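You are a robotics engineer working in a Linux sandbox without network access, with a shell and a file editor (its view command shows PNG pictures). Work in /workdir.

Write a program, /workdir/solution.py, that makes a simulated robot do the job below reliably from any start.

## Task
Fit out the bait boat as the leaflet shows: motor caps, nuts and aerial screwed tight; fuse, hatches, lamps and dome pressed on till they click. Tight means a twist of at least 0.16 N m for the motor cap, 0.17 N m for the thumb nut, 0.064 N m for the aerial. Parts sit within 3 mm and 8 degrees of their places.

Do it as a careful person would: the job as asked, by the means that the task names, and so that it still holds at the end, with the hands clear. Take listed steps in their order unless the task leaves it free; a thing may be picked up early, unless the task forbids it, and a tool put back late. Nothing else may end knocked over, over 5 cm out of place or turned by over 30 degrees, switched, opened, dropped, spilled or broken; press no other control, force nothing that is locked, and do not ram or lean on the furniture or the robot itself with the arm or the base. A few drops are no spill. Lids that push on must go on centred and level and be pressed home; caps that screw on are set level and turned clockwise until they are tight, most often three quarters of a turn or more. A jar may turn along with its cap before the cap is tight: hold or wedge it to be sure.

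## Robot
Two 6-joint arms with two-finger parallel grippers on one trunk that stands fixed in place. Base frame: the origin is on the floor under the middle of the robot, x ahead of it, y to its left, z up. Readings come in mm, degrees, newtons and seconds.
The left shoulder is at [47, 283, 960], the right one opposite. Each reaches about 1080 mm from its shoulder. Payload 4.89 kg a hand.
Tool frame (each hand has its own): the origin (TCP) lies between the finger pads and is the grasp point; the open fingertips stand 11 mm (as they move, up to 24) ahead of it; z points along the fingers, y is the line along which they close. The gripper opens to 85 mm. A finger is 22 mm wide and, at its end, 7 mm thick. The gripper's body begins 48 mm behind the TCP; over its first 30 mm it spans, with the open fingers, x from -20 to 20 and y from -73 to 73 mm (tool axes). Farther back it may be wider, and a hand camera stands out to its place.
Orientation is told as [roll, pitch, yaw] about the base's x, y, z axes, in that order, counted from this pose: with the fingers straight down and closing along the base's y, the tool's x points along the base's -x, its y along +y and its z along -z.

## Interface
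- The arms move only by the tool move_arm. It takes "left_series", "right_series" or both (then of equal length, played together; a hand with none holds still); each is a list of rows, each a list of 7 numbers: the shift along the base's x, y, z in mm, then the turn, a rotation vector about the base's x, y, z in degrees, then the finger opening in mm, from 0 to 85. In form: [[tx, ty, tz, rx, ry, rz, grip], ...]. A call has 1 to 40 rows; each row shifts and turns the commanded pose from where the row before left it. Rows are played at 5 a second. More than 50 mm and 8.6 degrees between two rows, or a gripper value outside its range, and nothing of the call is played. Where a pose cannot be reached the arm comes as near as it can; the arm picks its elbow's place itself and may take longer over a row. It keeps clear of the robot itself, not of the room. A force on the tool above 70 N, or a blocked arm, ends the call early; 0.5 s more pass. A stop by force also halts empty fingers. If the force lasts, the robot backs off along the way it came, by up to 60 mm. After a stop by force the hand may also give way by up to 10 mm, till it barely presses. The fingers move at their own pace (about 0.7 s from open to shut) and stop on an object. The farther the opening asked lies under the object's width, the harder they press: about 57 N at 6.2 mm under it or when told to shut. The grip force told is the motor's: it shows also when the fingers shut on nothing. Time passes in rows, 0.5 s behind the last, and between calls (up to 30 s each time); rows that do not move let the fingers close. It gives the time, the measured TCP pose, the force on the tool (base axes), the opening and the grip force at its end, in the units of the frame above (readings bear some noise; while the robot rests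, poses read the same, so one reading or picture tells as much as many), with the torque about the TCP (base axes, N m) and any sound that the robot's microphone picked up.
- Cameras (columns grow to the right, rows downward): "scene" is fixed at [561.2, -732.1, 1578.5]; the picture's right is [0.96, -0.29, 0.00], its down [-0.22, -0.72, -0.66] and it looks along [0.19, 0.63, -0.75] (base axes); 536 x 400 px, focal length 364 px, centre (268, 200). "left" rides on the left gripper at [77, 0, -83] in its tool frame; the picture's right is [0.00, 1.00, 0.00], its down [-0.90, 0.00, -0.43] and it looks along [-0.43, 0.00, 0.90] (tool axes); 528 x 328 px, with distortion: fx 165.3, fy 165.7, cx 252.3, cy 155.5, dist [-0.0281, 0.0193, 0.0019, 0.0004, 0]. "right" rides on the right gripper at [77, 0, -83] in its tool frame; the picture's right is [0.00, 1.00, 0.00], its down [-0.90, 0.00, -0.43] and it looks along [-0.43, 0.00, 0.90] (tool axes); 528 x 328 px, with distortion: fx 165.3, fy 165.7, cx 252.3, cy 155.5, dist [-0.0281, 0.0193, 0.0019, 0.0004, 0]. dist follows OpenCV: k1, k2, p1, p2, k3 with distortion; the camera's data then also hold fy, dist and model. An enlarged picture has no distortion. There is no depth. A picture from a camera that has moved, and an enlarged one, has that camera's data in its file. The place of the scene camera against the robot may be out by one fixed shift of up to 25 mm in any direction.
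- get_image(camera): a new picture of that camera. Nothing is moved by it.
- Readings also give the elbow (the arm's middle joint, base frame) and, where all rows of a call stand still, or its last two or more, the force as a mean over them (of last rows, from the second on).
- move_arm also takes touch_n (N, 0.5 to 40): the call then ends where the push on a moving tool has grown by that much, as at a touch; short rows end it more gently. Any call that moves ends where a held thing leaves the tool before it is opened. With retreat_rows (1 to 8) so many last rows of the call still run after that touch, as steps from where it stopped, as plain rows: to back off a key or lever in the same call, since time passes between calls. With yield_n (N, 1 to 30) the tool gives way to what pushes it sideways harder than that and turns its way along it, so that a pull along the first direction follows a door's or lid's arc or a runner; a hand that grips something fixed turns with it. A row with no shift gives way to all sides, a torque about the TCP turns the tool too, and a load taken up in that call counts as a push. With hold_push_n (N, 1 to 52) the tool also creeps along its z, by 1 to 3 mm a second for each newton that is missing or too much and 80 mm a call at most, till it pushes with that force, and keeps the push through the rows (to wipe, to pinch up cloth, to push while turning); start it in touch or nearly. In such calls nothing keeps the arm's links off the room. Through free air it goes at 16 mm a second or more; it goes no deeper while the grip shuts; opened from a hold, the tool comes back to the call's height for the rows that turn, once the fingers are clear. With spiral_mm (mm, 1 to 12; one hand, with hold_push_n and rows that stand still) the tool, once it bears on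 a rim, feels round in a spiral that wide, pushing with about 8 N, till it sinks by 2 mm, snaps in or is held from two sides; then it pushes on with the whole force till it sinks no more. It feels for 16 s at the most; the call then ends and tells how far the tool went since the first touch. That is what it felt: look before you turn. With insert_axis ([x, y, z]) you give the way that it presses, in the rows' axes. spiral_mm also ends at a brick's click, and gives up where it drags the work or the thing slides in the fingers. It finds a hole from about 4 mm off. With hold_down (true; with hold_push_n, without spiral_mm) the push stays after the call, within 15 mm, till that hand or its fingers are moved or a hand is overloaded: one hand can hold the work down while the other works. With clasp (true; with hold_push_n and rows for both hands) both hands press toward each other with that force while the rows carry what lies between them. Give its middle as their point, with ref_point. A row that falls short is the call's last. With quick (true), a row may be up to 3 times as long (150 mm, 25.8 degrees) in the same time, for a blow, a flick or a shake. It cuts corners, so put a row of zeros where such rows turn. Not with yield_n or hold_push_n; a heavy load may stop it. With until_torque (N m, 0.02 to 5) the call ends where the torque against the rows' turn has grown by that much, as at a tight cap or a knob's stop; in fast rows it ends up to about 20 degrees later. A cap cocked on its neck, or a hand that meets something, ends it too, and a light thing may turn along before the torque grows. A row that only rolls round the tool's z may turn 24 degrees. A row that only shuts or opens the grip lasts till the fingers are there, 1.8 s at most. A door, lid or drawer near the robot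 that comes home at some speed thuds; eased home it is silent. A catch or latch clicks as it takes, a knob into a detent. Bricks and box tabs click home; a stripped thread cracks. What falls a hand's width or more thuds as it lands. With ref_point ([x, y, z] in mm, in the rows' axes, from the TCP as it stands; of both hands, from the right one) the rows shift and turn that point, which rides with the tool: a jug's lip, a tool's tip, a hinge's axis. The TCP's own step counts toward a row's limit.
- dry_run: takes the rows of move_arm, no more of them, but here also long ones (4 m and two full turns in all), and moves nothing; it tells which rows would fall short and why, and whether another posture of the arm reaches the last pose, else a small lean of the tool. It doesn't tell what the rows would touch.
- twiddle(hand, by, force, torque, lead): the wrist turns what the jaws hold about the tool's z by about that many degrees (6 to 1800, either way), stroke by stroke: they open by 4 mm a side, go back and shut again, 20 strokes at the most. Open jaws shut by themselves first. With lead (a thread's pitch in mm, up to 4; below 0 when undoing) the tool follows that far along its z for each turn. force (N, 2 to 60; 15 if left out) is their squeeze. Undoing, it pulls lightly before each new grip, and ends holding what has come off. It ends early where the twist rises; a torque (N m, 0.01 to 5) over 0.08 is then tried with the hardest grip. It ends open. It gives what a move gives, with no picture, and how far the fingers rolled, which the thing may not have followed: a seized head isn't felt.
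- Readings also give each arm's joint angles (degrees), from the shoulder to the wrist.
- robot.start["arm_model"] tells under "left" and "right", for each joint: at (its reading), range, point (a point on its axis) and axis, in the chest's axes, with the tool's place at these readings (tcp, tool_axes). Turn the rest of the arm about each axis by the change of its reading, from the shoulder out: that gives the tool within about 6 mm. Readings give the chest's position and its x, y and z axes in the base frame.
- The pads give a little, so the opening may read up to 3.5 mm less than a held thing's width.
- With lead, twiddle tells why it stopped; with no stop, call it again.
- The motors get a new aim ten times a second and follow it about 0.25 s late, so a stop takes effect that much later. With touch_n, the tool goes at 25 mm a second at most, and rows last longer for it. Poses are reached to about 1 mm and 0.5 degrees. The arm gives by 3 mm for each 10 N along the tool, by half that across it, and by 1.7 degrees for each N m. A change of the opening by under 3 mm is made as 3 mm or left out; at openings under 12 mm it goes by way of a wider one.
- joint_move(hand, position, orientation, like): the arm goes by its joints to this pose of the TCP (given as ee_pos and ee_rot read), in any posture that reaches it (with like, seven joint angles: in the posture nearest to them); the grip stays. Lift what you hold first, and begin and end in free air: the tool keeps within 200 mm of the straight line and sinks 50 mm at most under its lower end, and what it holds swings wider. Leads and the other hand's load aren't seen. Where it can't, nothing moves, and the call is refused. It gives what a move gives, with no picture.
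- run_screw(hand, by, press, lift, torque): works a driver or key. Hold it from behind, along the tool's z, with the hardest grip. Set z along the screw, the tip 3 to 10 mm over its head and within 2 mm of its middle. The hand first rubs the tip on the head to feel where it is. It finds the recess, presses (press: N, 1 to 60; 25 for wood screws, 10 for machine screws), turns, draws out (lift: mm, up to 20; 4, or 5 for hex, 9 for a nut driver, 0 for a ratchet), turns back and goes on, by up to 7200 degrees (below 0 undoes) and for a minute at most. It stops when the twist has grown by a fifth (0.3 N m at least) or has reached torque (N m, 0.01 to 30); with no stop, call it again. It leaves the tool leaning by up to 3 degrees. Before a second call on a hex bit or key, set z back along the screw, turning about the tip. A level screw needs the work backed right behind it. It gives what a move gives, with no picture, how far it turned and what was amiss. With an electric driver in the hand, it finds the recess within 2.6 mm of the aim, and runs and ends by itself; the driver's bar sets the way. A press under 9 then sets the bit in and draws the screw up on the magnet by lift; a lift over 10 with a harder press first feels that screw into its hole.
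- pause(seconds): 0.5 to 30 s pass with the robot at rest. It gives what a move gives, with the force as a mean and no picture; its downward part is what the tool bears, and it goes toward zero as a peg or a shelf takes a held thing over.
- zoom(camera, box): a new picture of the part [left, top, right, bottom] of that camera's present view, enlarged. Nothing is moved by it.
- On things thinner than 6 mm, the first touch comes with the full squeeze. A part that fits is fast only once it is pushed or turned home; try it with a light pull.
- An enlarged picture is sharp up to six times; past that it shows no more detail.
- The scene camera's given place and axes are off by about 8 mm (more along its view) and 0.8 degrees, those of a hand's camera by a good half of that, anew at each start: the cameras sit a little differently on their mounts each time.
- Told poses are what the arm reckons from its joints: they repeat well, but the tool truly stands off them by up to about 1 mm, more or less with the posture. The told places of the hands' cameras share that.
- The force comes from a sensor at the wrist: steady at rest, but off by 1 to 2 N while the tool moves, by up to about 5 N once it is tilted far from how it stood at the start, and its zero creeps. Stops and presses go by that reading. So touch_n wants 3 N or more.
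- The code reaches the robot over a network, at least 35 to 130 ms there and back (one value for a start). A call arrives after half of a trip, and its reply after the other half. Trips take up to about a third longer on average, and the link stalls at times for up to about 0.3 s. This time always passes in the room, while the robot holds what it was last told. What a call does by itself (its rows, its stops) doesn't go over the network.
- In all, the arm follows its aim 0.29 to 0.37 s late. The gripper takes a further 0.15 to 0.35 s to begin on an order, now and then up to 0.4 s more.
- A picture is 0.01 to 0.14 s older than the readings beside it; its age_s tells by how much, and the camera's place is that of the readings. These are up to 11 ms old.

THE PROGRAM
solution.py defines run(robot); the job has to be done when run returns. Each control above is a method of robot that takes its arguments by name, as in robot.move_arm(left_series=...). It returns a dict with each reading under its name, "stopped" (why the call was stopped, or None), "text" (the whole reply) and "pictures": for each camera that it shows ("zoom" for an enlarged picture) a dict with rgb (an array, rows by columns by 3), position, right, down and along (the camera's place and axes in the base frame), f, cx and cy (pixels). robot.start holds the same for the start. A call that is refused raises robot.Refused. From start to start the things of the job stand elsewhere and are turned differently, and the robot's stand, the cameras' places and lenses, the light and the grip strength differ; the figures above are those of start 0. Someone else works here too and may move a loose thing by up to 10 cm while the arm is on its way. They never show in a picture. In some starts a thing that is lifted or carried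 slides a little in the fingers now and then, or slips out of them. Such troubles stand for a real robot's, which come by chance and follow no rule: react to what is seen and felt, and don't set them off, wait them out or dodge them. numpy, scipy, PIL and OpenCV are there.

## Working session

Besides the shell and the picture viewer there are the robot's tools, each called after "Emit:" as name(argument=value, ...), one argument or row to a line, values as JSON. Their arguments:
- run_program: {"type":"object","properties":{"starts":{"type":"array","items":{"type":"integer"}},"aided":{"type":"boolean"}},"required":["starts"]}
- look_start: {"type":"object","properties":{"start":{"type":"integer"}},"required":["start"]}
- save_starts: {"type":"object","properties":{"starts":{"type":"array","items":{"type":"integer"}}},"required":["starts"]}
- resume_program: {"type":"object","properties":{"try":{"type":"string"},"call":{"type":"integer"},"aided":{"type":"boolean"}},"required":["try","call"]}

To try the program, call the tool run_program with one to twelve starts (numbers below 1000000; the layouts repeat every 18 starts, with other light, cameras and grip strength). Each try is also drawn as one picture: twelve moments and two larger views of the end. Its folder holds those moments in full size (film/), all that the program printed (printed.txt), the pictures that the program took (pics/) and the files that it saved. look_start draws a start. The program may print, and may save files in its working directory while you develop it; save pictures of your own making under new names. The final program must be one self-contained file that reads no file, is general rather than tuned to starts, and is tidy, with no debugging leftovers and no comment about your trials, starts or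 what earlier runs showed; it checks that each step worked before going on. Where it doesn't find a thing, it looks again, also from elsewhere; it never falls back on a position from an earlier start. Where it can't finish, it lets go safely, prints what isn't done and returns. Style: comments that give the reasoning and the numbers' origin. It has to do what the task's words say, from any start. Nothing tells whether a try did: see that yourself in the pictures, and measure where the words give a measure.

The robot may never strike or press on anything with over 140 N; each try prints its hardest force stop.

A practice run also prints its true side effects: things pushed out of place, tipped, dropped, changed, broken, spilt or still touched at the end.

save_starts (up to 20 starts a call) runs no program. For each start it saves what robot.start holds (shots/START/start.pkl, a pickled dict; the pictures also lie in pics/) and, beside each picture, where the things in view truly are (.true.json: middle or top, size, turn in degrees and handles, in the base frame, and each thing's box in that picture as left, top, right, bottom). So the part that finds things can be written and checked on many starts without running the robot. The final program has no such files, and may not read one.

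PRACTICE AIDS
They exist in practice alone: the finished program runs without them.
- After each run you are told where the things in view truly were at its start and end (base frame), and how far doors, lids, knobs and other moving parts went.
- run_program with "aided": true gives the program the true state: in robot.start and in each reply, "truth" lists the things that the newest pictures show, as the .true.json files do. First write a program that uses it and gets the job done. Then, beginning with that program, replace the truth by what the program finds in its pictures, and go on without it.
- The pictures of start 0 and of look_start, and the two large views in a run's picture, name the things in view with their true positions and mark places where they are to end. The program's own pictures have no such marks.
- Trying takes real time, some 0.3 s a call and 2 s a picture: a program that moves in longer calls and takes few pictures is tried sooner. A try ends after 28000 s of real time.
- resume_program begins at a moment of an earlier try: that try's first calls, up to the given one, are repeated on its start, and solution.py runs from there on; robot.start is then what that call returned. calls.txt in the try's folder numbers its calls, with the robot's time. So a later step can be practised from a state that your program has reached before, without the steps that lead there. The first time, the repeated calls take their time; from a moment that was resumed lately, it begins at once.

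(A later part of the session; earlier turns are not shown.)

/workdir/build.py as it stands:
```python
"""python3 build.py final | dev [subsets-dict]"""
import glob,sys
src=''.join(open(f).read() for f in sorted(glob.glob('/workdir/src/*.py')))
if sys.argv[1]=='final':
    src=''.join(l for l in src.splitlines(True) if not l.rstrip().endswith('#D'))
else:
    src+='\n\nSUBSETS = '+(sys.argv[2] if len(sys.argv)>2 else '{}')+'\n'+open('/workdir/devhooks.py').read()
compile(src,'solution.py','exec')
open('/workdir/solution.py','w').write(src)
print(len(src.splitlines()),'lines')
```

View /workdir/v/a.png

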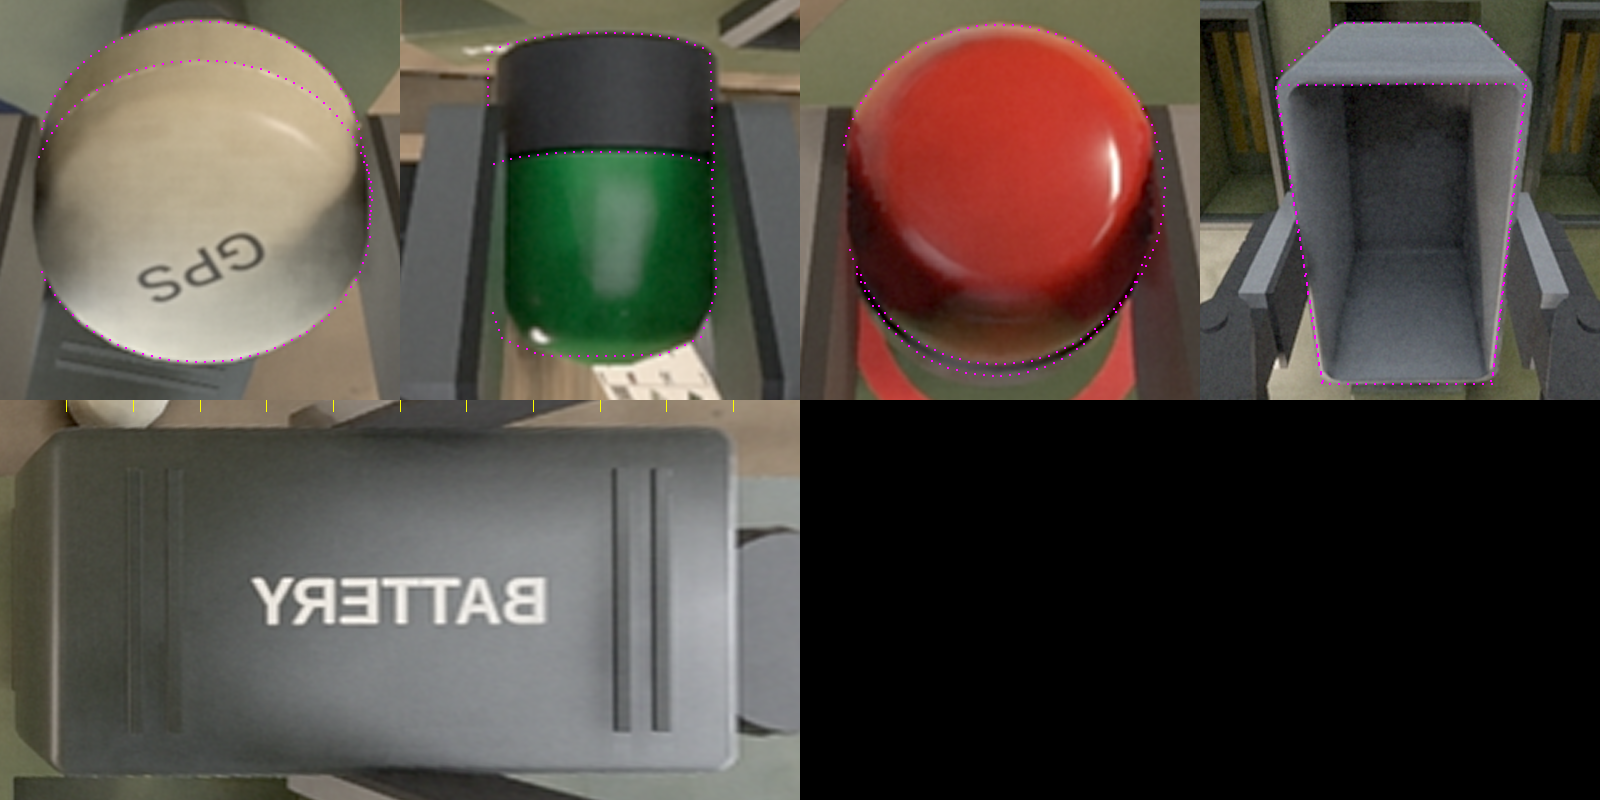

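```bash
cd /workdir && wc -l src/*.py build.py devhooks.py && cat src/a_geom.py src/b_fit.py
```

```text
  140 src/a_geom.py
  238 src/b_fit.py
  205 src/c_things.py
  308 src/d_find.py
  279 src/e_plan.py
  149 src/f_hand.py
  370 src/g_work.py
   10 build.py
   25 devhooks.py
 1724 total
import collections
import functools
import itertools

import cv2
import numpy as np
from scipy.spatial import ConvexHull
from scipy.spatial.transform import Rotation

# ----------------------------------------------------------------------------------------------
# Poses and arm geometry.  A pose is a 4 x 4 matrix; lengths are mm, angles degrees.
# ----------------------------------------------------------------------------------------------
UP = np.array([0.0, 0.0, 1.0])
SIDE = {"left": 1, "right": -1}


def pose(at=(0, 0, 0), turn=(0, 0, 0)):
    """The pose with this origin and this rotation vector."""
    T = np.eye(4)
    T[:3, :3] = cv2.Rodrigues(np.radians(np.asarray(turn, float)))[0]
    T[:3, 3] = at
    return T


def rx(a):
    return pose(turn=(a, 0, 0))


def ry(a):
    return pose(turn=(0, a, 0))


def rz(a):
    return pose(turn=(0, 0, a))


def inv(T):
    out = np.eye(4)
    out[:3, :3] = T[:3, :3].T
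    out[:3, 3] = -T[:3, :3].T @ T[:3, 3]
    return out


def apply(T, points):
    return np.asarray(points, float) @ T[:3, :3].T + T[:3, 3]


def carried(poses, points):
    """The points at each of the poses: (poses, points, 3)."""
    return points @ poses[:, :3, :3].transpose(0, 2, 1) + poses[:, None, :3, 3]


def first(items):
    return items[0]


def shifted(T, by):
    return pose(by) @ T


def unit(v):
    return np.asarray(v, float) / np.linalg.norm(v)


def turn_between(A, B):
    """The rotation vector, in base axes, that takes A's axes to B's."""
    return np.degrees(Rotation.from_matrix(B[:3, :3] @ A[:3, :3].T).as_rotvec())


def lean(axis):
    """How far a unit vector is off the vertical."""
    return np.degrees(np.arccos(np.clip(axis[2], -1, 1)))


def heading(v):
    return np.degrees(np.arctan2(v[1], v[0]))


FINGERS_DOWN = ry(180)  # the tool's axes at roll = pitch = yaw = 0


def fingertip(opening):
    """How far the fingertips stand ahead of the TCP: they swing on links 57 mm long."""
    return np.sqrt(57 ** 2 - (opening / 2 - 5.6) ** 2) - 32.0


class Posture:
    """Where an arm's joints are for tool poses (n, 4, 4), with the elbow up.

    The lengths are those of the arm model: a vertical first axis at (60, +-420, 960), links of
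    425 and 392.2, then offsets of 133.3 sideways, 99.7 across the wrist and 242 to the TCP.
    """

    def __init__(self, hand, tools):
        side = SIDE[hand]
        foot = np.array([60, 420 * side, 960])
        along = tools[:, :3, 2]
        wrist = tools[:, :3, 3] - 242 * along - foot
        radius = np.maximum(np.hypot(wrist[:, 0], wrist[:, 1]), 134)
        swing = np.arctan2(wrist[:, 1], wrist[:, 0]) + side * np.arcsin(133.3 / radius)
        self.outward = np.c_[np.cos(swing), np.sin(swing), 0 * swing]
        sideways = np.cross(UP, self.outward)
        across = np.cross(along, sideways)
        bend = np.maximum(np.linalg.norm(across, axis=1), 1e-6)
        across = across / bend[:, None]
        forearm_end = wrist - 99.7 * across + side * 133.3 * sideways
        stretch = np.linalg.norm(forearm_end, axis=1)
        self.spare = 425 + 392.2 - stretch
        x = tools[:, :3, 0]
        self.roll = np.degrees(np.arctan2(-(x * np.cross(across, along)).sum(1), -(x * across).sum(1)))
        self.joints = foot + np.stack([wrist, wrist - 99.7 * across, forearm_end - side * 66 * sideways,
                                       forearm_end, forearm_end - 90 * self.outward], 1)
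        # Not folded against the trunk, not near the wrist's singular pose, not at the roll's stop (175).
        self.easy = (stretch > 250) & (wrist[:, 0] > 170) & (bend > 0.4) & (np.abs(self.roll) < 170)

    def reaches(self, spare=3.0):
        return self.easy & (self.spare >= spare)


def blend(hand, A, B, steps):
    """Poses from A to B: the TCP goes straight and the wrist rolls evenly, never past its stop."""
    t = np.arange(1, steps + 1)[:, None] / steps
    z = A[:3, 2] * (1 - t) + B[:3, 2] * t
    z /= np.linalg.norm(z, axis=1)[:, None]
    y = np.cross(z, [-1, 0, 0])
    y /= np.linalg.norm(y, axis=1)[:, None]
    poses = np.tile(np.eye(4), (steps, 1, 1))
    poses[:, :3] = np.stack([np.cross(y, z), y, z, A[:3, 3] * (1 - t) + B[:3, 3] * t], 2)
    first, last = Posture(hand, np.array([A, B])).roll
    missing = first + (last - first) * t[:, 0] - Posture(hand, poses).roll
    return poses @ np.array([rz(-a) for a in missing])


def drawn_in(hand, poses, spare=4.0):
    """The poses, each shifted level toward the shoulder as far as the arm's length demands."""
    poses = poses.copy()
    for _ in range(4):
        posture = Posture(hand, poses)
        poses[:, :3, 3] -= posture.outward * np.maximum(spare - posture.spare, 0)[:, None]
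    return poses


# ----------------------------------------------------------------------------------------------
# Shapes.  Every thing is a list of convex solids, whose outlines can be laid over a picture.
# ----------------------------------------------------------------------------------------------
class Solid:
    def __init__(self, points, colour=None, outline=True, hollow=False):
        self.points = np.asarray(points, float)
        self.colour = colour
        self.outline = outline
        self.hollow = hollow
        self.flat = np.linalg.svd(self.points - self.points.mean(0))[1][2] < 1e-6
        if not self.flat:
            self.planes = np.unique(ConvexHull(self.points).equations.round(5), axis=0)

    def hides(self, eye, points):
        """Which points are hidden from the eye by this solid, shrunk by 0.4 mm to spare its skin."""
        if self.flat or self.hollow:
            return np.zeros(len(points), bool)
        depth = points @ self.planes[:, :3].T + self.planes[:, 3] + 0.4
        rate = (eye - points) @ self.planes[:, :3].T
        t = -depth / np.where(np.abs(rate) < 1e-9, 1e-9, rate)
        enter = np.where(rate < 0, t, 0).max(1)
        leave = np.where(rate >= 0, t, 1).min(1)
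        return np.maximum(enter, 0) < np.minimum(leave, 1)


def lathe(profile, colour=None, at=(0, 0), sides=36, **more):
    """A body turned about z from (radius, z) pairs; a single pair gives a flat disc."""
    a = np.arange(sides) * 2 * np.pi / sides
    rings = [np.c_[at[0] + r * np.cos(a), at[1] + r * np.sin(a), np.full(sides, z)]
             for r, z in profile]
    return Solid(np.vstack(rings), colour, **more)


def block(length, width, low, high, colour=None, at=(0, 0), rounding=0.0, **more):
    """A box with its edges rounded; with low == high, a flat rectangle."""
    ball = [unit(d) for d in itertools.product((0, 1), repeat=3) if any(d)] if rounding else [np.zeros(3)]
    half = np.array([length, width, high - low]) / 2 - rounding
    points = [np.array(s) * (half + rounding * d)
              for s in itertools.product((-1, 1), repeat=3) for d in ball]
    return Solid(np.unique(points, axis=0) + [at[0], at[1], (low + high) / 2], colour, **more)


def skin(solids, spacing):
    """Points on the solids' surfaces, about that far apart."""
    bodies = [solid.points for solid in solids if not solid.flat]
    points = list(bodies)
    for body in bodies:
        for corners in body[ConvexHull(body).simplices]:
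            n = int(2 * np.linalg.norm(corners - np.roll(corners, 1, 0), axis=1).max() / spacing) + 1
            i, j = np.triu_indices(n + 1)
            points.append(np.c_[i, j - i, n - j] @ corners / n)
    points = np.vstack(points)
    return points[np.unique(np.round(points / spacing), axis=0, return_index=True)[1]]


class View:
    """One picture with the pose of its camera (x right, y down, z along)."""

    def __init__(self, rgb, camera, f, centre):
        self.rgb, self.camera, self.f, self.centre = rgb, camera, f, centre
        self.size = np.array(rgb.shape[1::-1])
        self.in_the_way = []  # (solids, pose in the camera's frame) of the fingers and their load

    @property
    def eye(self):
        return self.camera[:3, 3]

    def pixels(self, in_camera):
        return self.centre + self.f * in_camera[..., :2] / np.maximum(in_camera[..., 2:], 1.0)

    def project(self, points):
        return self.pixels(apply(inv(self.camera), points))

    def inside(self, pixels, margin=0):
        return ((pixels >= margin) & (pixels <= self.size - 1 - margin)).all(-1)

    def on_level(self, pixels, z):
        """Where the rays through these pixels meet the level z."""
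        pixels = np.asarray(pixels, float)
        rays = np.concatenate([(pixels - self.centre) / self.f, np.ones_like(pixels[..., :1])], -1)
        rays = rays @ self.camera[:3, :3].T
        return self.camera[:3, 3] + rays * (z - self.camera[2, 3]) / np.minimum(rays[..., 2:], -1e-3)


def before_camera(corners, near=25.0):
    """The corners, in a camera's frame, of what is left of a convex body beyond a plane just before the lens."""
    ahead, behind = corners[corners[:, 2] >= near], corners[corners[:, 2] < near]
    share = (ahead[:, None, 2:] - near) / (ahead[:, None, 2:] - behind[:, 2:])
    return np.vstack([ahead, (ahead[:, None] + share * (behind - ahead[:, None])).reshape(-1, 3)])


def outline(view, solids, in_camera, screens=(), spacing=4.0):
    """Points on the visible outlines of the solids, with their outward normals in the picture.

    in_camera is the pose of the solids in the camera's frame; screens are (solids, pose in the
    camera's frame) of other things that may stand in the way.
    """
    points, normals = [np.zeros((0, 3))], [np.zeros((0, 2))]
    for solid in solids:
        seen = before_camera(apply(in_camera, solid.points))
        if not solid.outline or len(seen) < 3:
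            continue
        ring = seen[cv2.convexHull(view.pixels(seen).astype(np.float32), returnPoints=False)[:, 0]]
        onward = np.roll(ring, -1, 0)
        step = view.pixels(onward) - view.pixels(ring)
        length = np.maximum(np.linalg.norm(step, axis=1), 1e-9)
        ends = np.cumsum(length)
        along = np.arange(spacing / 2, ends[-1], spacing)
        k = np.searchsorted(ends, along)
        behind = ((ends[k] - along) / length[k])[:, None]
        a, b = behind / ring[k, 2:], (1 - behind) / onward[k, 2:]  # even steps in the picture, not in space
        points.append((a * ring[k] + b * onward[k]) / (a + b))
        normals.append(step[k][:, ::-1] * [1, -1] / length[k][:, None])
    points, normals = np.concatenate(points), np.concatenate(normals)
    keep = view.inside(view.pixels(points), 3)
    points = apply(inv(in_camera), points)
    for group, where in [(solids, in_camera), *screens]:
        eye = inv(where)[:3, 3]
        local = apply(inv(where) @ in_camera, points)
        for solid in group:
            keep[keep] = ~solid.hides(eye, local[keep])
    return points[keep], normals[keep]


def contrast_of(change, brightness):
    """How strong a change of colour is as an edge.  Changes of hue count double, since shadows change only
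    the brightness; the contrast is relative to the local brightness, so that edges in the shade count as well."""
    grey = change.mean(-1, keepdims=True)
    return np.sqrt(grey[..., 0] ** 2 + 4 * ((change - grey) ** 2).sum(-1)) / np.sqrt(brightness + 15) / 10


def clearness(contrast):
    return np.clip((contrast - 0.04) / 0.12, 0, 1)  # the grain stays under 0.04


def nearest_edges(view, pixels, normals, reach):
    """For each point: how far out along its normal the best edge within reach lies, and how clear it is."""
    offsets = np.arange(-2 * reach - 2, 2 * reach + 3) / 2
    tangents = normals[:, ::-1] * [1, -1]
    strip = 0
    for aside in (-1.3, 0, 1.3):
        at = (pixels + aside * tangents)[:, None] + offsets[None, :, None] * normals[:, None]
        strip = strip + cv2.remap(view.rgb, at.astype(np.float32), None, cv2.INTER_LINEAR,
                                  borderMode=cv2.BORDER_REPLICATE) / 3
    offsets, contrast = offsets[2:-2], contrast_of(strip[:, 4:] - strip[:, :-4], strip.mean((1, 2))[:, None])
    middle = contrast[:, 1:-1]
    peaks = (middle >= contrast[:, :-2]) & (middle > contrast[:, 2:])
    worth = peaks * np.sqrt(middle) * np.exp(-0.5 * (offsets[1:-1] / (0.7 * reach)) ** 2)
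    k, rows = worth.argmax(1) + 1, np.arange(len(pixels))
    a, b, c = contrast[rows, k - 1], contrast[rows, k], contrast[rows, k + 1]
    fine = np.clip(0.5 * (a - c) / np.minimum(a - 2 * b + c, -1e-6), -0.5, 0.5)
    return offsets[k] + fine / 2, clearness(b) * peaks.any(1)


@functools.lru_cache(16)
def edge_maps(view):
    """For a loose and a strict tolerance, and for 12 directions of the normal: how clear an edge lies near each pixel."""
    smooth = cv2.GaussianBlur(view.rgb, (0, 0), 0.8)
    across, down = (cv2.Sobel(smooth, -1, *order) / 4 for order in ((1, 0), (0, 1)))
    brightness = cv2.blur(smooth.mean(2), (7, 7))
    angles = np.radians(np.arange(0, 180, 15))
    contrast = np.array([contrast_of(np.cos(a) * across + np.sin(a) * down, brightness) for a in angles], np.float32)
    strongest, maps = contrast.max(0), []
    for a, own in zip(angles, contrast):
        step = np.round([np.sin(a), np.cos(a)]).astype(int)
        ridge = (own >= np.roll(own, step, (0, 1))) & (own >= np.roll(own, -step, (0, 1))) & (own > 0.9 * strongest)
        edges = (clearness(own) * ridge).astype(np.float32)
        maps.append([cv2.GaussianBlur(cv2.dilate(edges, np.ones((n, n))), (0, 0), n / 3) for n in (5, 3)])
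    return np.array(maps).swapaxes(0, 1)


def outlines(scene, x):
    """For each item of the scene: its view, its outline's pixels and normals, and how they move with the numbers."""
    nudged = [scene(x + 0.01 * e) for e in np.eye(len(x))]
    for i, (view, solids, in_camera, screens) in enumerate(scene(x)):
        points, normals = outline(view, solids, in_camera, screens)
        if len(points):
            pixels = view.pixels(apply(in_camera, points))
            moves = np.array([view.pixels(apply(other[i][2], points)) - pixels for other in nudged]) / 0.01
            yield view, pixels, normals, moves


def fit(scene, start, spread, reaches=(8, 5, 3, 2, 2), expected=None):
    """Adjust numbers till model outlines lie on the pictures' edges (robust Gauss-Newton).

    scene(x) gives a list of (view, solids, pose in the camera's frame, screens); spread is how far
    each number may be off what is expected, which is the start unless given.  Returns the numbers
    and the share of the outline that lies within a pixel and a half of a clear edge.
    """
    x, spread, share = np.array(start, float), np.maximum(spread, 1e-3), 0.0
    expected = x if expected is None else expected
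    for reach in reaches:
        found = [((moves * normals).sum(2).T, *nearest_edges(view, pixels, normals, reach))
                 for view, pixels, normals, moves in outlines(scene, x)]
        if not found:
            break
        slopes, gaps, clear = map(np.concatenate, zip(*found))
        step = np.zeros(len(x))
        for width in np.geomspace(1.2 * reach, max(0.3 * reach, 0.8), 6):
            # Neighbouring points share their errors, so each counts as good to 2 pixels only.
            weight = clear / (1 + ((gaps - slopes @ step) / width) ** 2) ** 2 / 2.0 ** 2
            step = np.linalg.solve((slopes.T * weight) @ slopes + np.diag(spread ** -2),
                                   (slopes.T * weight) @ gaps - (x - expected) / spread ** 2)
        x = x + step
        share = float(np.mean(clear * (np.abs(gaps - slopes @ step) < 1.5)))
    return x, share


def seek(scene, spread):
    """Like fit, for numbers near zero, but it first tries thousands of them: the nearest edge may be a rib
    or a shadow, while only the true pose has edges all round."""
    spread, chance = np.array(spread, float), np.random.default_rng(0)
    expected = np.zeros(len(spread))
    parts = list(outlines(scene, expected))
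    count = sum(len(pixels) for _, pixels, _, _ in parts)
    if not count:
        return expected, 0.0
    some = np.s_[::count // 400 + 1]

    def unlikely(x):
        return 0.006 * ((x / np.maximum(spread, 1e-3)) ** 2).sum(-1)

    def ranked(tries, strict):
        values = []
        for view, pixels, normals, moves in parts:
            at = np.clip(np.round(pixels[some] + np.tensordot(tries, moves[:, some], 1)), 0, view.size - 1).astype(int)
            direction = np.round(heading(normals[some].T) / 15).astype(int) % 12
            values.append(edge_maps(view)[strict][direction, at[..., 1], at[..., 0]])
        return tries[np.argsort(unlikely(tries) - np.hstack(values).mean(1))]

    tries = chance.normal(size=(4000, len(spread))) * spread * chance.uniform(0.1, 1.6, (4000, 1))
    for strict, scatter in ((0, 0.25), (0, 0.15), (1, 0.08)):
        tries = np.repeat(ranked(tries, strict)[:40], 30, 0)
        tries += chance.normal(size=tries.shape) * spread * scatter
    found = [fit(scene, x, spread, (3, 2, 2), expected) for x in (expected, ranked(tries, 1)[0])]
    return max(found, key=lambda pair: pair[1] - unlikely(pair[0]))
```

```bash
cd /workdir && cat src/c_things.py
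```

```text
# ----------------------------------------------------------------------------------------------
# The kit.  Sizes were measured by laying these outlines over close pictures.  A part's frame has
# z up when it is fitted; the hull's lies on the deck over the hopper well, x to the bow, y to port.
# ----------------------------------------------------------------------------------------------
UPRIGHT, ON_END, ON_SIDE, UPSIDE_DOWN = np.eye(4), ry(90), rx(90), rx(180)
ANY_FACE = (UPRIGHT, ON_SIDE, ON_END, UPSIDE_DOWN)
ANY_END = (UPRIGHT, ON_END, UPSIDE_DOWN)


class Kind:
    """A kind of thing.

    rests:   the ways in which it can lie on a level top, the way it is laid out first
    pinches: (axis, middle, size) of each box whose faces across that axis the pads can take
    floor:   the lowest level, in its frame, that the pads may reach when it is fitted
    clicks, tight: whether it is pressed on, or the twist (N m) to which it is screwed
    proud:   how far over its home it rests before that; lead: its thread's pitch
    """

    def __init__(self, name, colour, solids, count=1, rests=(UPRIGHT,), pinches=(), floor=0.0,
                 is_round=False, clicks=False, tight=None, proud=0.0, lead=0.0):
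        self.name, self.colour, self.solids, self.count = name, colour, solids, count
        self.rests, self.pinches, self.floor = rests, pinches, floor
        self.is_round, self.clicks, self.tight, self.proud, self.lead = is_round, clicks, tight, proud, lead
        self.points = np.vstack([solid.points for solid in solids])
        self.size = np.ptp(self.points, axis=0)
        self.middle = self.points.min(0) + self.size / 2
        self.skin = skin(solids, max(6.0, self.size.max() / 25))
        self.spins = np.array([rz(a) for a in range(0, 360, 15 if is_round else 180)])  # all look alike

    def resting(self, rest, at, level, turn=0.0):
        """Its pose when it lies in that way on that level, with its middle over the point at."""
        T = rz(turn) @ rest
        return shifted(T, [*(at[:2] - apply(T, self.middle)[:2]), level - apply(T, self.points)[:, 2].min()])

    def turns(self, rest):
        """The turns about the vertical that look different when it lies in that way."""
        upright = abs(rest[2, 2]) > 0.9
        if upright and self.is_round:
            return [0]
        step = np.clip(700 / self.size.max(), 4, 18)  # its ends move by 6 mm
        return np.arange(0, 180 if upright else 360, step)


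class Thing:
    def __init__(self, kind, where):
        self.kind, self.pose = kind, where
        self.seat = None  # its pose on the hull, once it is there

    @property
    def middle(self):
        return apply(self.pose, self.kind.middle)


def flats(size, axes):
    return [("xyz".index(axis), (0, 0, size[2] / 2), size) for axis in axes]


def waist(diameter, low, high):
    """A cylinder touches the pads along a line; a strip of 6 mm stands for it."""
    return [(1, (0, 0, (low + high) / 2), (6, diameter, high - low))]


def ring(outer, inner, z, colour, ground, at=(0, 0)):
    return [lathe([(outer, z)], colour, at), lathe([(inner, z + 0.01)], ground, at)]


def moved(T, solid):
    return Solid(apply(T, solid.points), solid.colour, solid.outline)


def lamp(colour):
    solids = [lathe([(10.75, 0), (10.75, 10.8)], "black"),
              lathe([(10.5, 10.8), (10.5, 21.9), (8, 26.7), (2, 29)], colour)]
    return Kind(colour + " lamp", colour, solids, 1, (ON_END, UPRIGHT), waist(21.3, 0, 22), 2.5,
                is_round=True, clicks=True, proud=3)


def handle_end(side):
    return [block(56, 24, 0, 8, "black", at=(86 * side, 0)), lathe([(3.6, 8.01)], None, (102 * side, 0)),
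            lathe([(4.7, 8), (4.7, 53)], "black", (65 * side, 0)),
            Solid([(side * (x + dx), y, z + dz) for x, z in ((65, 52), (40, 66)) for y in (-4, 4)
                   for dx, dz in ((3, 3.6), (-3, -3.6))], "black", outline=False)]


MOTOR = Kind("motor", "yellow",
             [lathe([(14, 0), (14, 14)]), lathe([(14, 14), (14, 40)], "yellow"),
              lathe([(14, 40), (14, 49)], outline=False), lathe([(14, 49), (14, 54), (13, 55)], "black"),
              lathe([(4, 55.1)], "brass")],
             2, ANY_END, waist(28, 0, 54), 43, is_round=True)
CAP = Kind("motor cap", "black", [lathe([(22.65, 0), (22.65, 27.5), (21.6, 28.5)], "black")],
           2, ANY_END, waist(45.3, 0, 27.5), 8, is_round=True, tight=0.16, proud=6, lead=3)
BATTERY = Kind("battery", "blue", [block(85, 34, 0, 52, "blue", rounding=2.8), block(60, 18, 52.1, 52.1, "white")],
               2, ANY_FACE, flats((85, 34, 52), "yz"), 39)
HATCH = Kind("battery hatch", "black", [block(106, 54, 0, 25, "black", rounding=3.8)],
             2, ANY_FACE, flats((106, 54, 25), "yz"), 5, clicks=True, proud=1)
FUSE = Kind("fuse", "orange", [block(9, 29, 0, 19.5, "orange", rounding=0.7),
                               *(block(2, 8, -11.8, 0, at=(0, y)) for y in (-6.8, 6.8))],
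            1, (ON_END, ON_SIDE, UPSIDE_DOWN), flats((9, 29, 19.5), "xy"), 5.2, clicks=True, proud=4)
RECEIVER = Kind("receiver", "grey", [block(26, 34, 0, 32, "grey", rounding=1)],
                1, ANY_FACE, flats((26, 34, 32), "xyz"), 16)
BOW_HATCH = Kind("bow hatch", "olive", [block(72, 56, 0, 26, "olive", rounding=3.5)],
                 1, ANY_FACE, flats((72, 56, 26), "xyz"), 5, clicks=True, proud=1)
HOPPER = Kind("hopper", "grey", [block(96, 52, 0, 56, "grey", rounding=2, hollow=True), block(91, 47, 56.1, 56.1)],
              1, ANY_FACE, flats((96, 52, 56), "yz"), 36)
HANDLE = Kind("handle", "black", [*handle_end(1), *handle_end(-1),
                                  moved(pose((0, 0, 66), (0, 90, 0)), lathe([(9, -40), (9, 40)], "black"))],
              1, (UPRIGHT, rx(87)), [(1, (0, 0, 66), (80, 18, 6))], 54)
NUT = Kind("thumb nut", "brass", [lathe([(12.2, 0), (12.2, 11)], "brass"), lathe([(3.4, 11.01)])],
           2, (UPRIGHT, ON_END), waist(24.4, 0, 11), 2.5, is_round=True, tight=0.17, proud=5.7, lead=1.5)
LAMPS = {colour: lamp(colour) for colour in ("white", "green", "red")}
AERIAL = Kind("aerial", "black",
              [lathe([(8.5, 0), (8.5, 12)], "brass"), lathe([(9, 12), (9, 25), (3.9, 29)], "black"),
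               lathe([(3.9, 29), (3.9, 112)], "black"), lathe([(4.3, 112), (4.3, 121)], "black")],
              1, (UPRIGHT, ry(92.5)), waist(7.8, 30, 112), 50, is_round=True, tight=0.064, proud=3.5, lead=1)
DOME = Kind("dome", "cream", [lathe([(18.75, 0), (18.75, 13), (15, 18.7), (8, 20.5)], "cream")],
            1, ANY_END, waist(37.5, 0, 13), 2.5, is_round=True, clicks=True, proud=3)
BLOCK = Kind("block", "pine", [block(90, 50, 0, 16, "pine", rounding=0.5)])
# Large things first: once found, they can't be taken for smaller ones of the same colour.
KIT = [HANDLE, HATCH, HOPPER, BATTERY, BLOCK, AERIAL, BOW_HATCH, CAP, DOME, MOTOR, RECEIVER, FUSE,
       *LAMPS.values(), NUT]

DECK_HEIGHT = 92.0
DECK_EDGE = [(x, y * side) for side in (1, -1) for x, y in
             [(-190, 95), (-187, 102), (-180, 105), (125, 105), (175, 85.7), (215, 51.8), (241, 7)]]
LAMP_POSTS = {"white": (-168, 0), "green": (100, -74), "red": (100, 74)}


def hull_solids():
    body = [(x * wide, y * wide ** 2, z) for x, y in DECK_EDGE for wide, z in ((1, -0.1), (1.006, -40), (0.95, -85))]
    solids = [Solid(body, "olive", outline=False), Solid([(x, y, 0) for x, y in DECK_EDGE], "olive"),
              block(98, 54, 0.01, 0.01), block(65, 49, 0, 3.9, at=(165, 0), hollow=True),
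              block(27.5, 35.6, 0.01, 0.01, at=(152.1, 0)),
              lathe([(8.9, 0), (8.9, 6.8), (8, 7.8)], "black", (-165, -74)),
              lathe([(2.8, 0), (2.8, 8.6), (2, 9.6)], "brass", (-168, 74)),
              block(36, 226, -92, -70, at=(-118, 0), outline=False)]  # the cradle
    for colour, at in LAMP_POSTS.items():
        solids += ring(14.6, 11.3, 0.01, colour, "olive", at) + [lathe([(6, 0), (6, 8.2), (4.8, 9.7)], None, at)]
    for side in (1, -1):
        solids += [lathe([(10.65, 0), (10.65, 11), (10, 12)], "black", (102 * side, 0)),
                   lathe([(2.9, 12), (2.9, 30.5), (1.9, 32)], None, (102 * side, 0)),
                   lathe([(18.55, 0), (18.55, 8.1), (17.5, 9.1)], "black", (-110, 66 * side)),
                   block(99, 47, 0, 3.8, "black", (0, 73 * side)),
                   block(4.4, 32, 0.01, 0.01, "orange", (184 + 3.9 * side, 0)),
                   moved(pose((-185, 50 * side, -58), (0, -90, 0)), lathe([(13.4, 0), (13.4, 21)], outline=False))]
    return solids


HULL = Kind("hull", "olive", hull_solids())
# The leaflet is an A3 sheet on a stand that leans back by 30 degrees; its origin is under its front edge.
LEAFLET = Kind("leaflet", "white",
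               [Solid([(x, y, z) for y in (-212, 212) for x, z in ((0, 0), (151, 262))], "white"),
                Solid([(x, y, z) for y in (-214, 214) for x, z in ((1, 0), (152, 262), (240, 0))], outline=False)])

# The leaflet's steps in their order: each part and where its origin ends, in the hull's frame.
STEPS = [(MOTOR, (-110, 66, -31)), (MOTOR, (-110, -66, -31)), (CAP, (-110, 66, 0)), (CAP, (-110, -66, 0)),
         (BATTERY, (0, 73, -32.5)), (BATTERY, (0, -73, -32.5)), (HATCH, (0, 73, 0)), (HATCH, (0, -73, 0)),
         (FUSE, (184, 0, 0)), (RECEIVER, (152.1, 0, -8.5)), (BOW_HATCH, (165, 0, 0)), (HOPPER, (0, 0, -18.5)),
         (HANDLE, (0, 0, 12)), (NUT, (-102, 0, 20)), (NUT, (102, 0, 20)),
         *((LAMPS[colour], (*at, 0)) for colour, at in LAMP_POSTS.items()),
         (AERIAL, (-168, 74, 0)), (DOME, (-165, -74, 0))]


# ----------------------------------------------------------------------------------------------
# The gripper, in the tool's frame.
# ----------------------------------------------------------------------------------------------
CAMERA_IN_TOOL = pose((77, 0, -84)) @ ry(-25.45) @ rz(90)  # as told; the true mount is measured


@functools.lru_cache(None)
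def fingers_as_seen(opening):
    """The pads as they look, a little shorter and rounder than they feel, and what is behind them."""
    tip, inner, r = fingertip(opening) - 1.65, opening / 2, 4.86
    edge = [(s * (10.94 - r + r * np.cos(a)), tip - r + r * np.sin(a))
            for s in (-1, 1) for a in np.radians([0, 22, 45, 68, 90])] + [(-10.94, tip - 37.4), (10.94, tip - 37.4)]
    solids = []
    for s in (-1, 1):
        solids += [Solid([(x, s * (inner + y), z) for x, z in edge for y in (0, 6.6)]),
                   Solid([(10.95, s * (inner + y), tip - z) for y in (1.5, 6.6) for z in (r, 37.4)]),
                   block(18, 7, tip - 42, tip - 5, at=(0, s * (inner + 10)), outline=False)]
    return solids + links(opening)


def links(opening):
    """The knuckles and the links from them to the palm."""
    tip, inner = fingertip(opening), opening / 2
    inside = [(13, -77), (6, -70), (inner + 3, tip - 42), (inner + 15, tip - 42)]
    outside = [(inner + 10, tip - 41), (inner + 32, tip - 41), (inner + 32, tip - 55), (69, -64), (69, -90), (30, -90)]
    return [Solid([(x, s * y, z) for x in (-half, half) for y, z in shape], outline=False)
            for s in (-1, 1) for half, shape in ((19.5, inside), (14.5, outside))]


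@functools.lru_cache(None)
def hand_points(opening):
    """Points on the fingers, close together, and on the rest of the hand, for finding what it would meet."""
    tip, inner = fingertip(opening), opening / 2
    fingers = [solid for s in (-1, 1) for solid in (block(22, 7, tip - 38, tip, at=(0, s * (inner + 3.5))),
                                                    block(18, 7, tip - 42, tip - 5, at=(0, s * (inner + 10))))]
    rest = [block(40, 70, -95, -63), lathe([(38, -92), (40, -170)], sides=16),
            block(35, 26, -116, -83, at=(81.5, 0)), block(40, 26, -130, -110, at=(50, 0)),  # camera and bracket
            block(22, 26, -120, -83, at=(-44, 0))]
    close, coarse = skin(fingers + links(opening), 7), skin(rest + links(opening), 11)
    return close[close[:, 2] > tip - 52], coarse[coarse[:, 2] < tip - 56]
```

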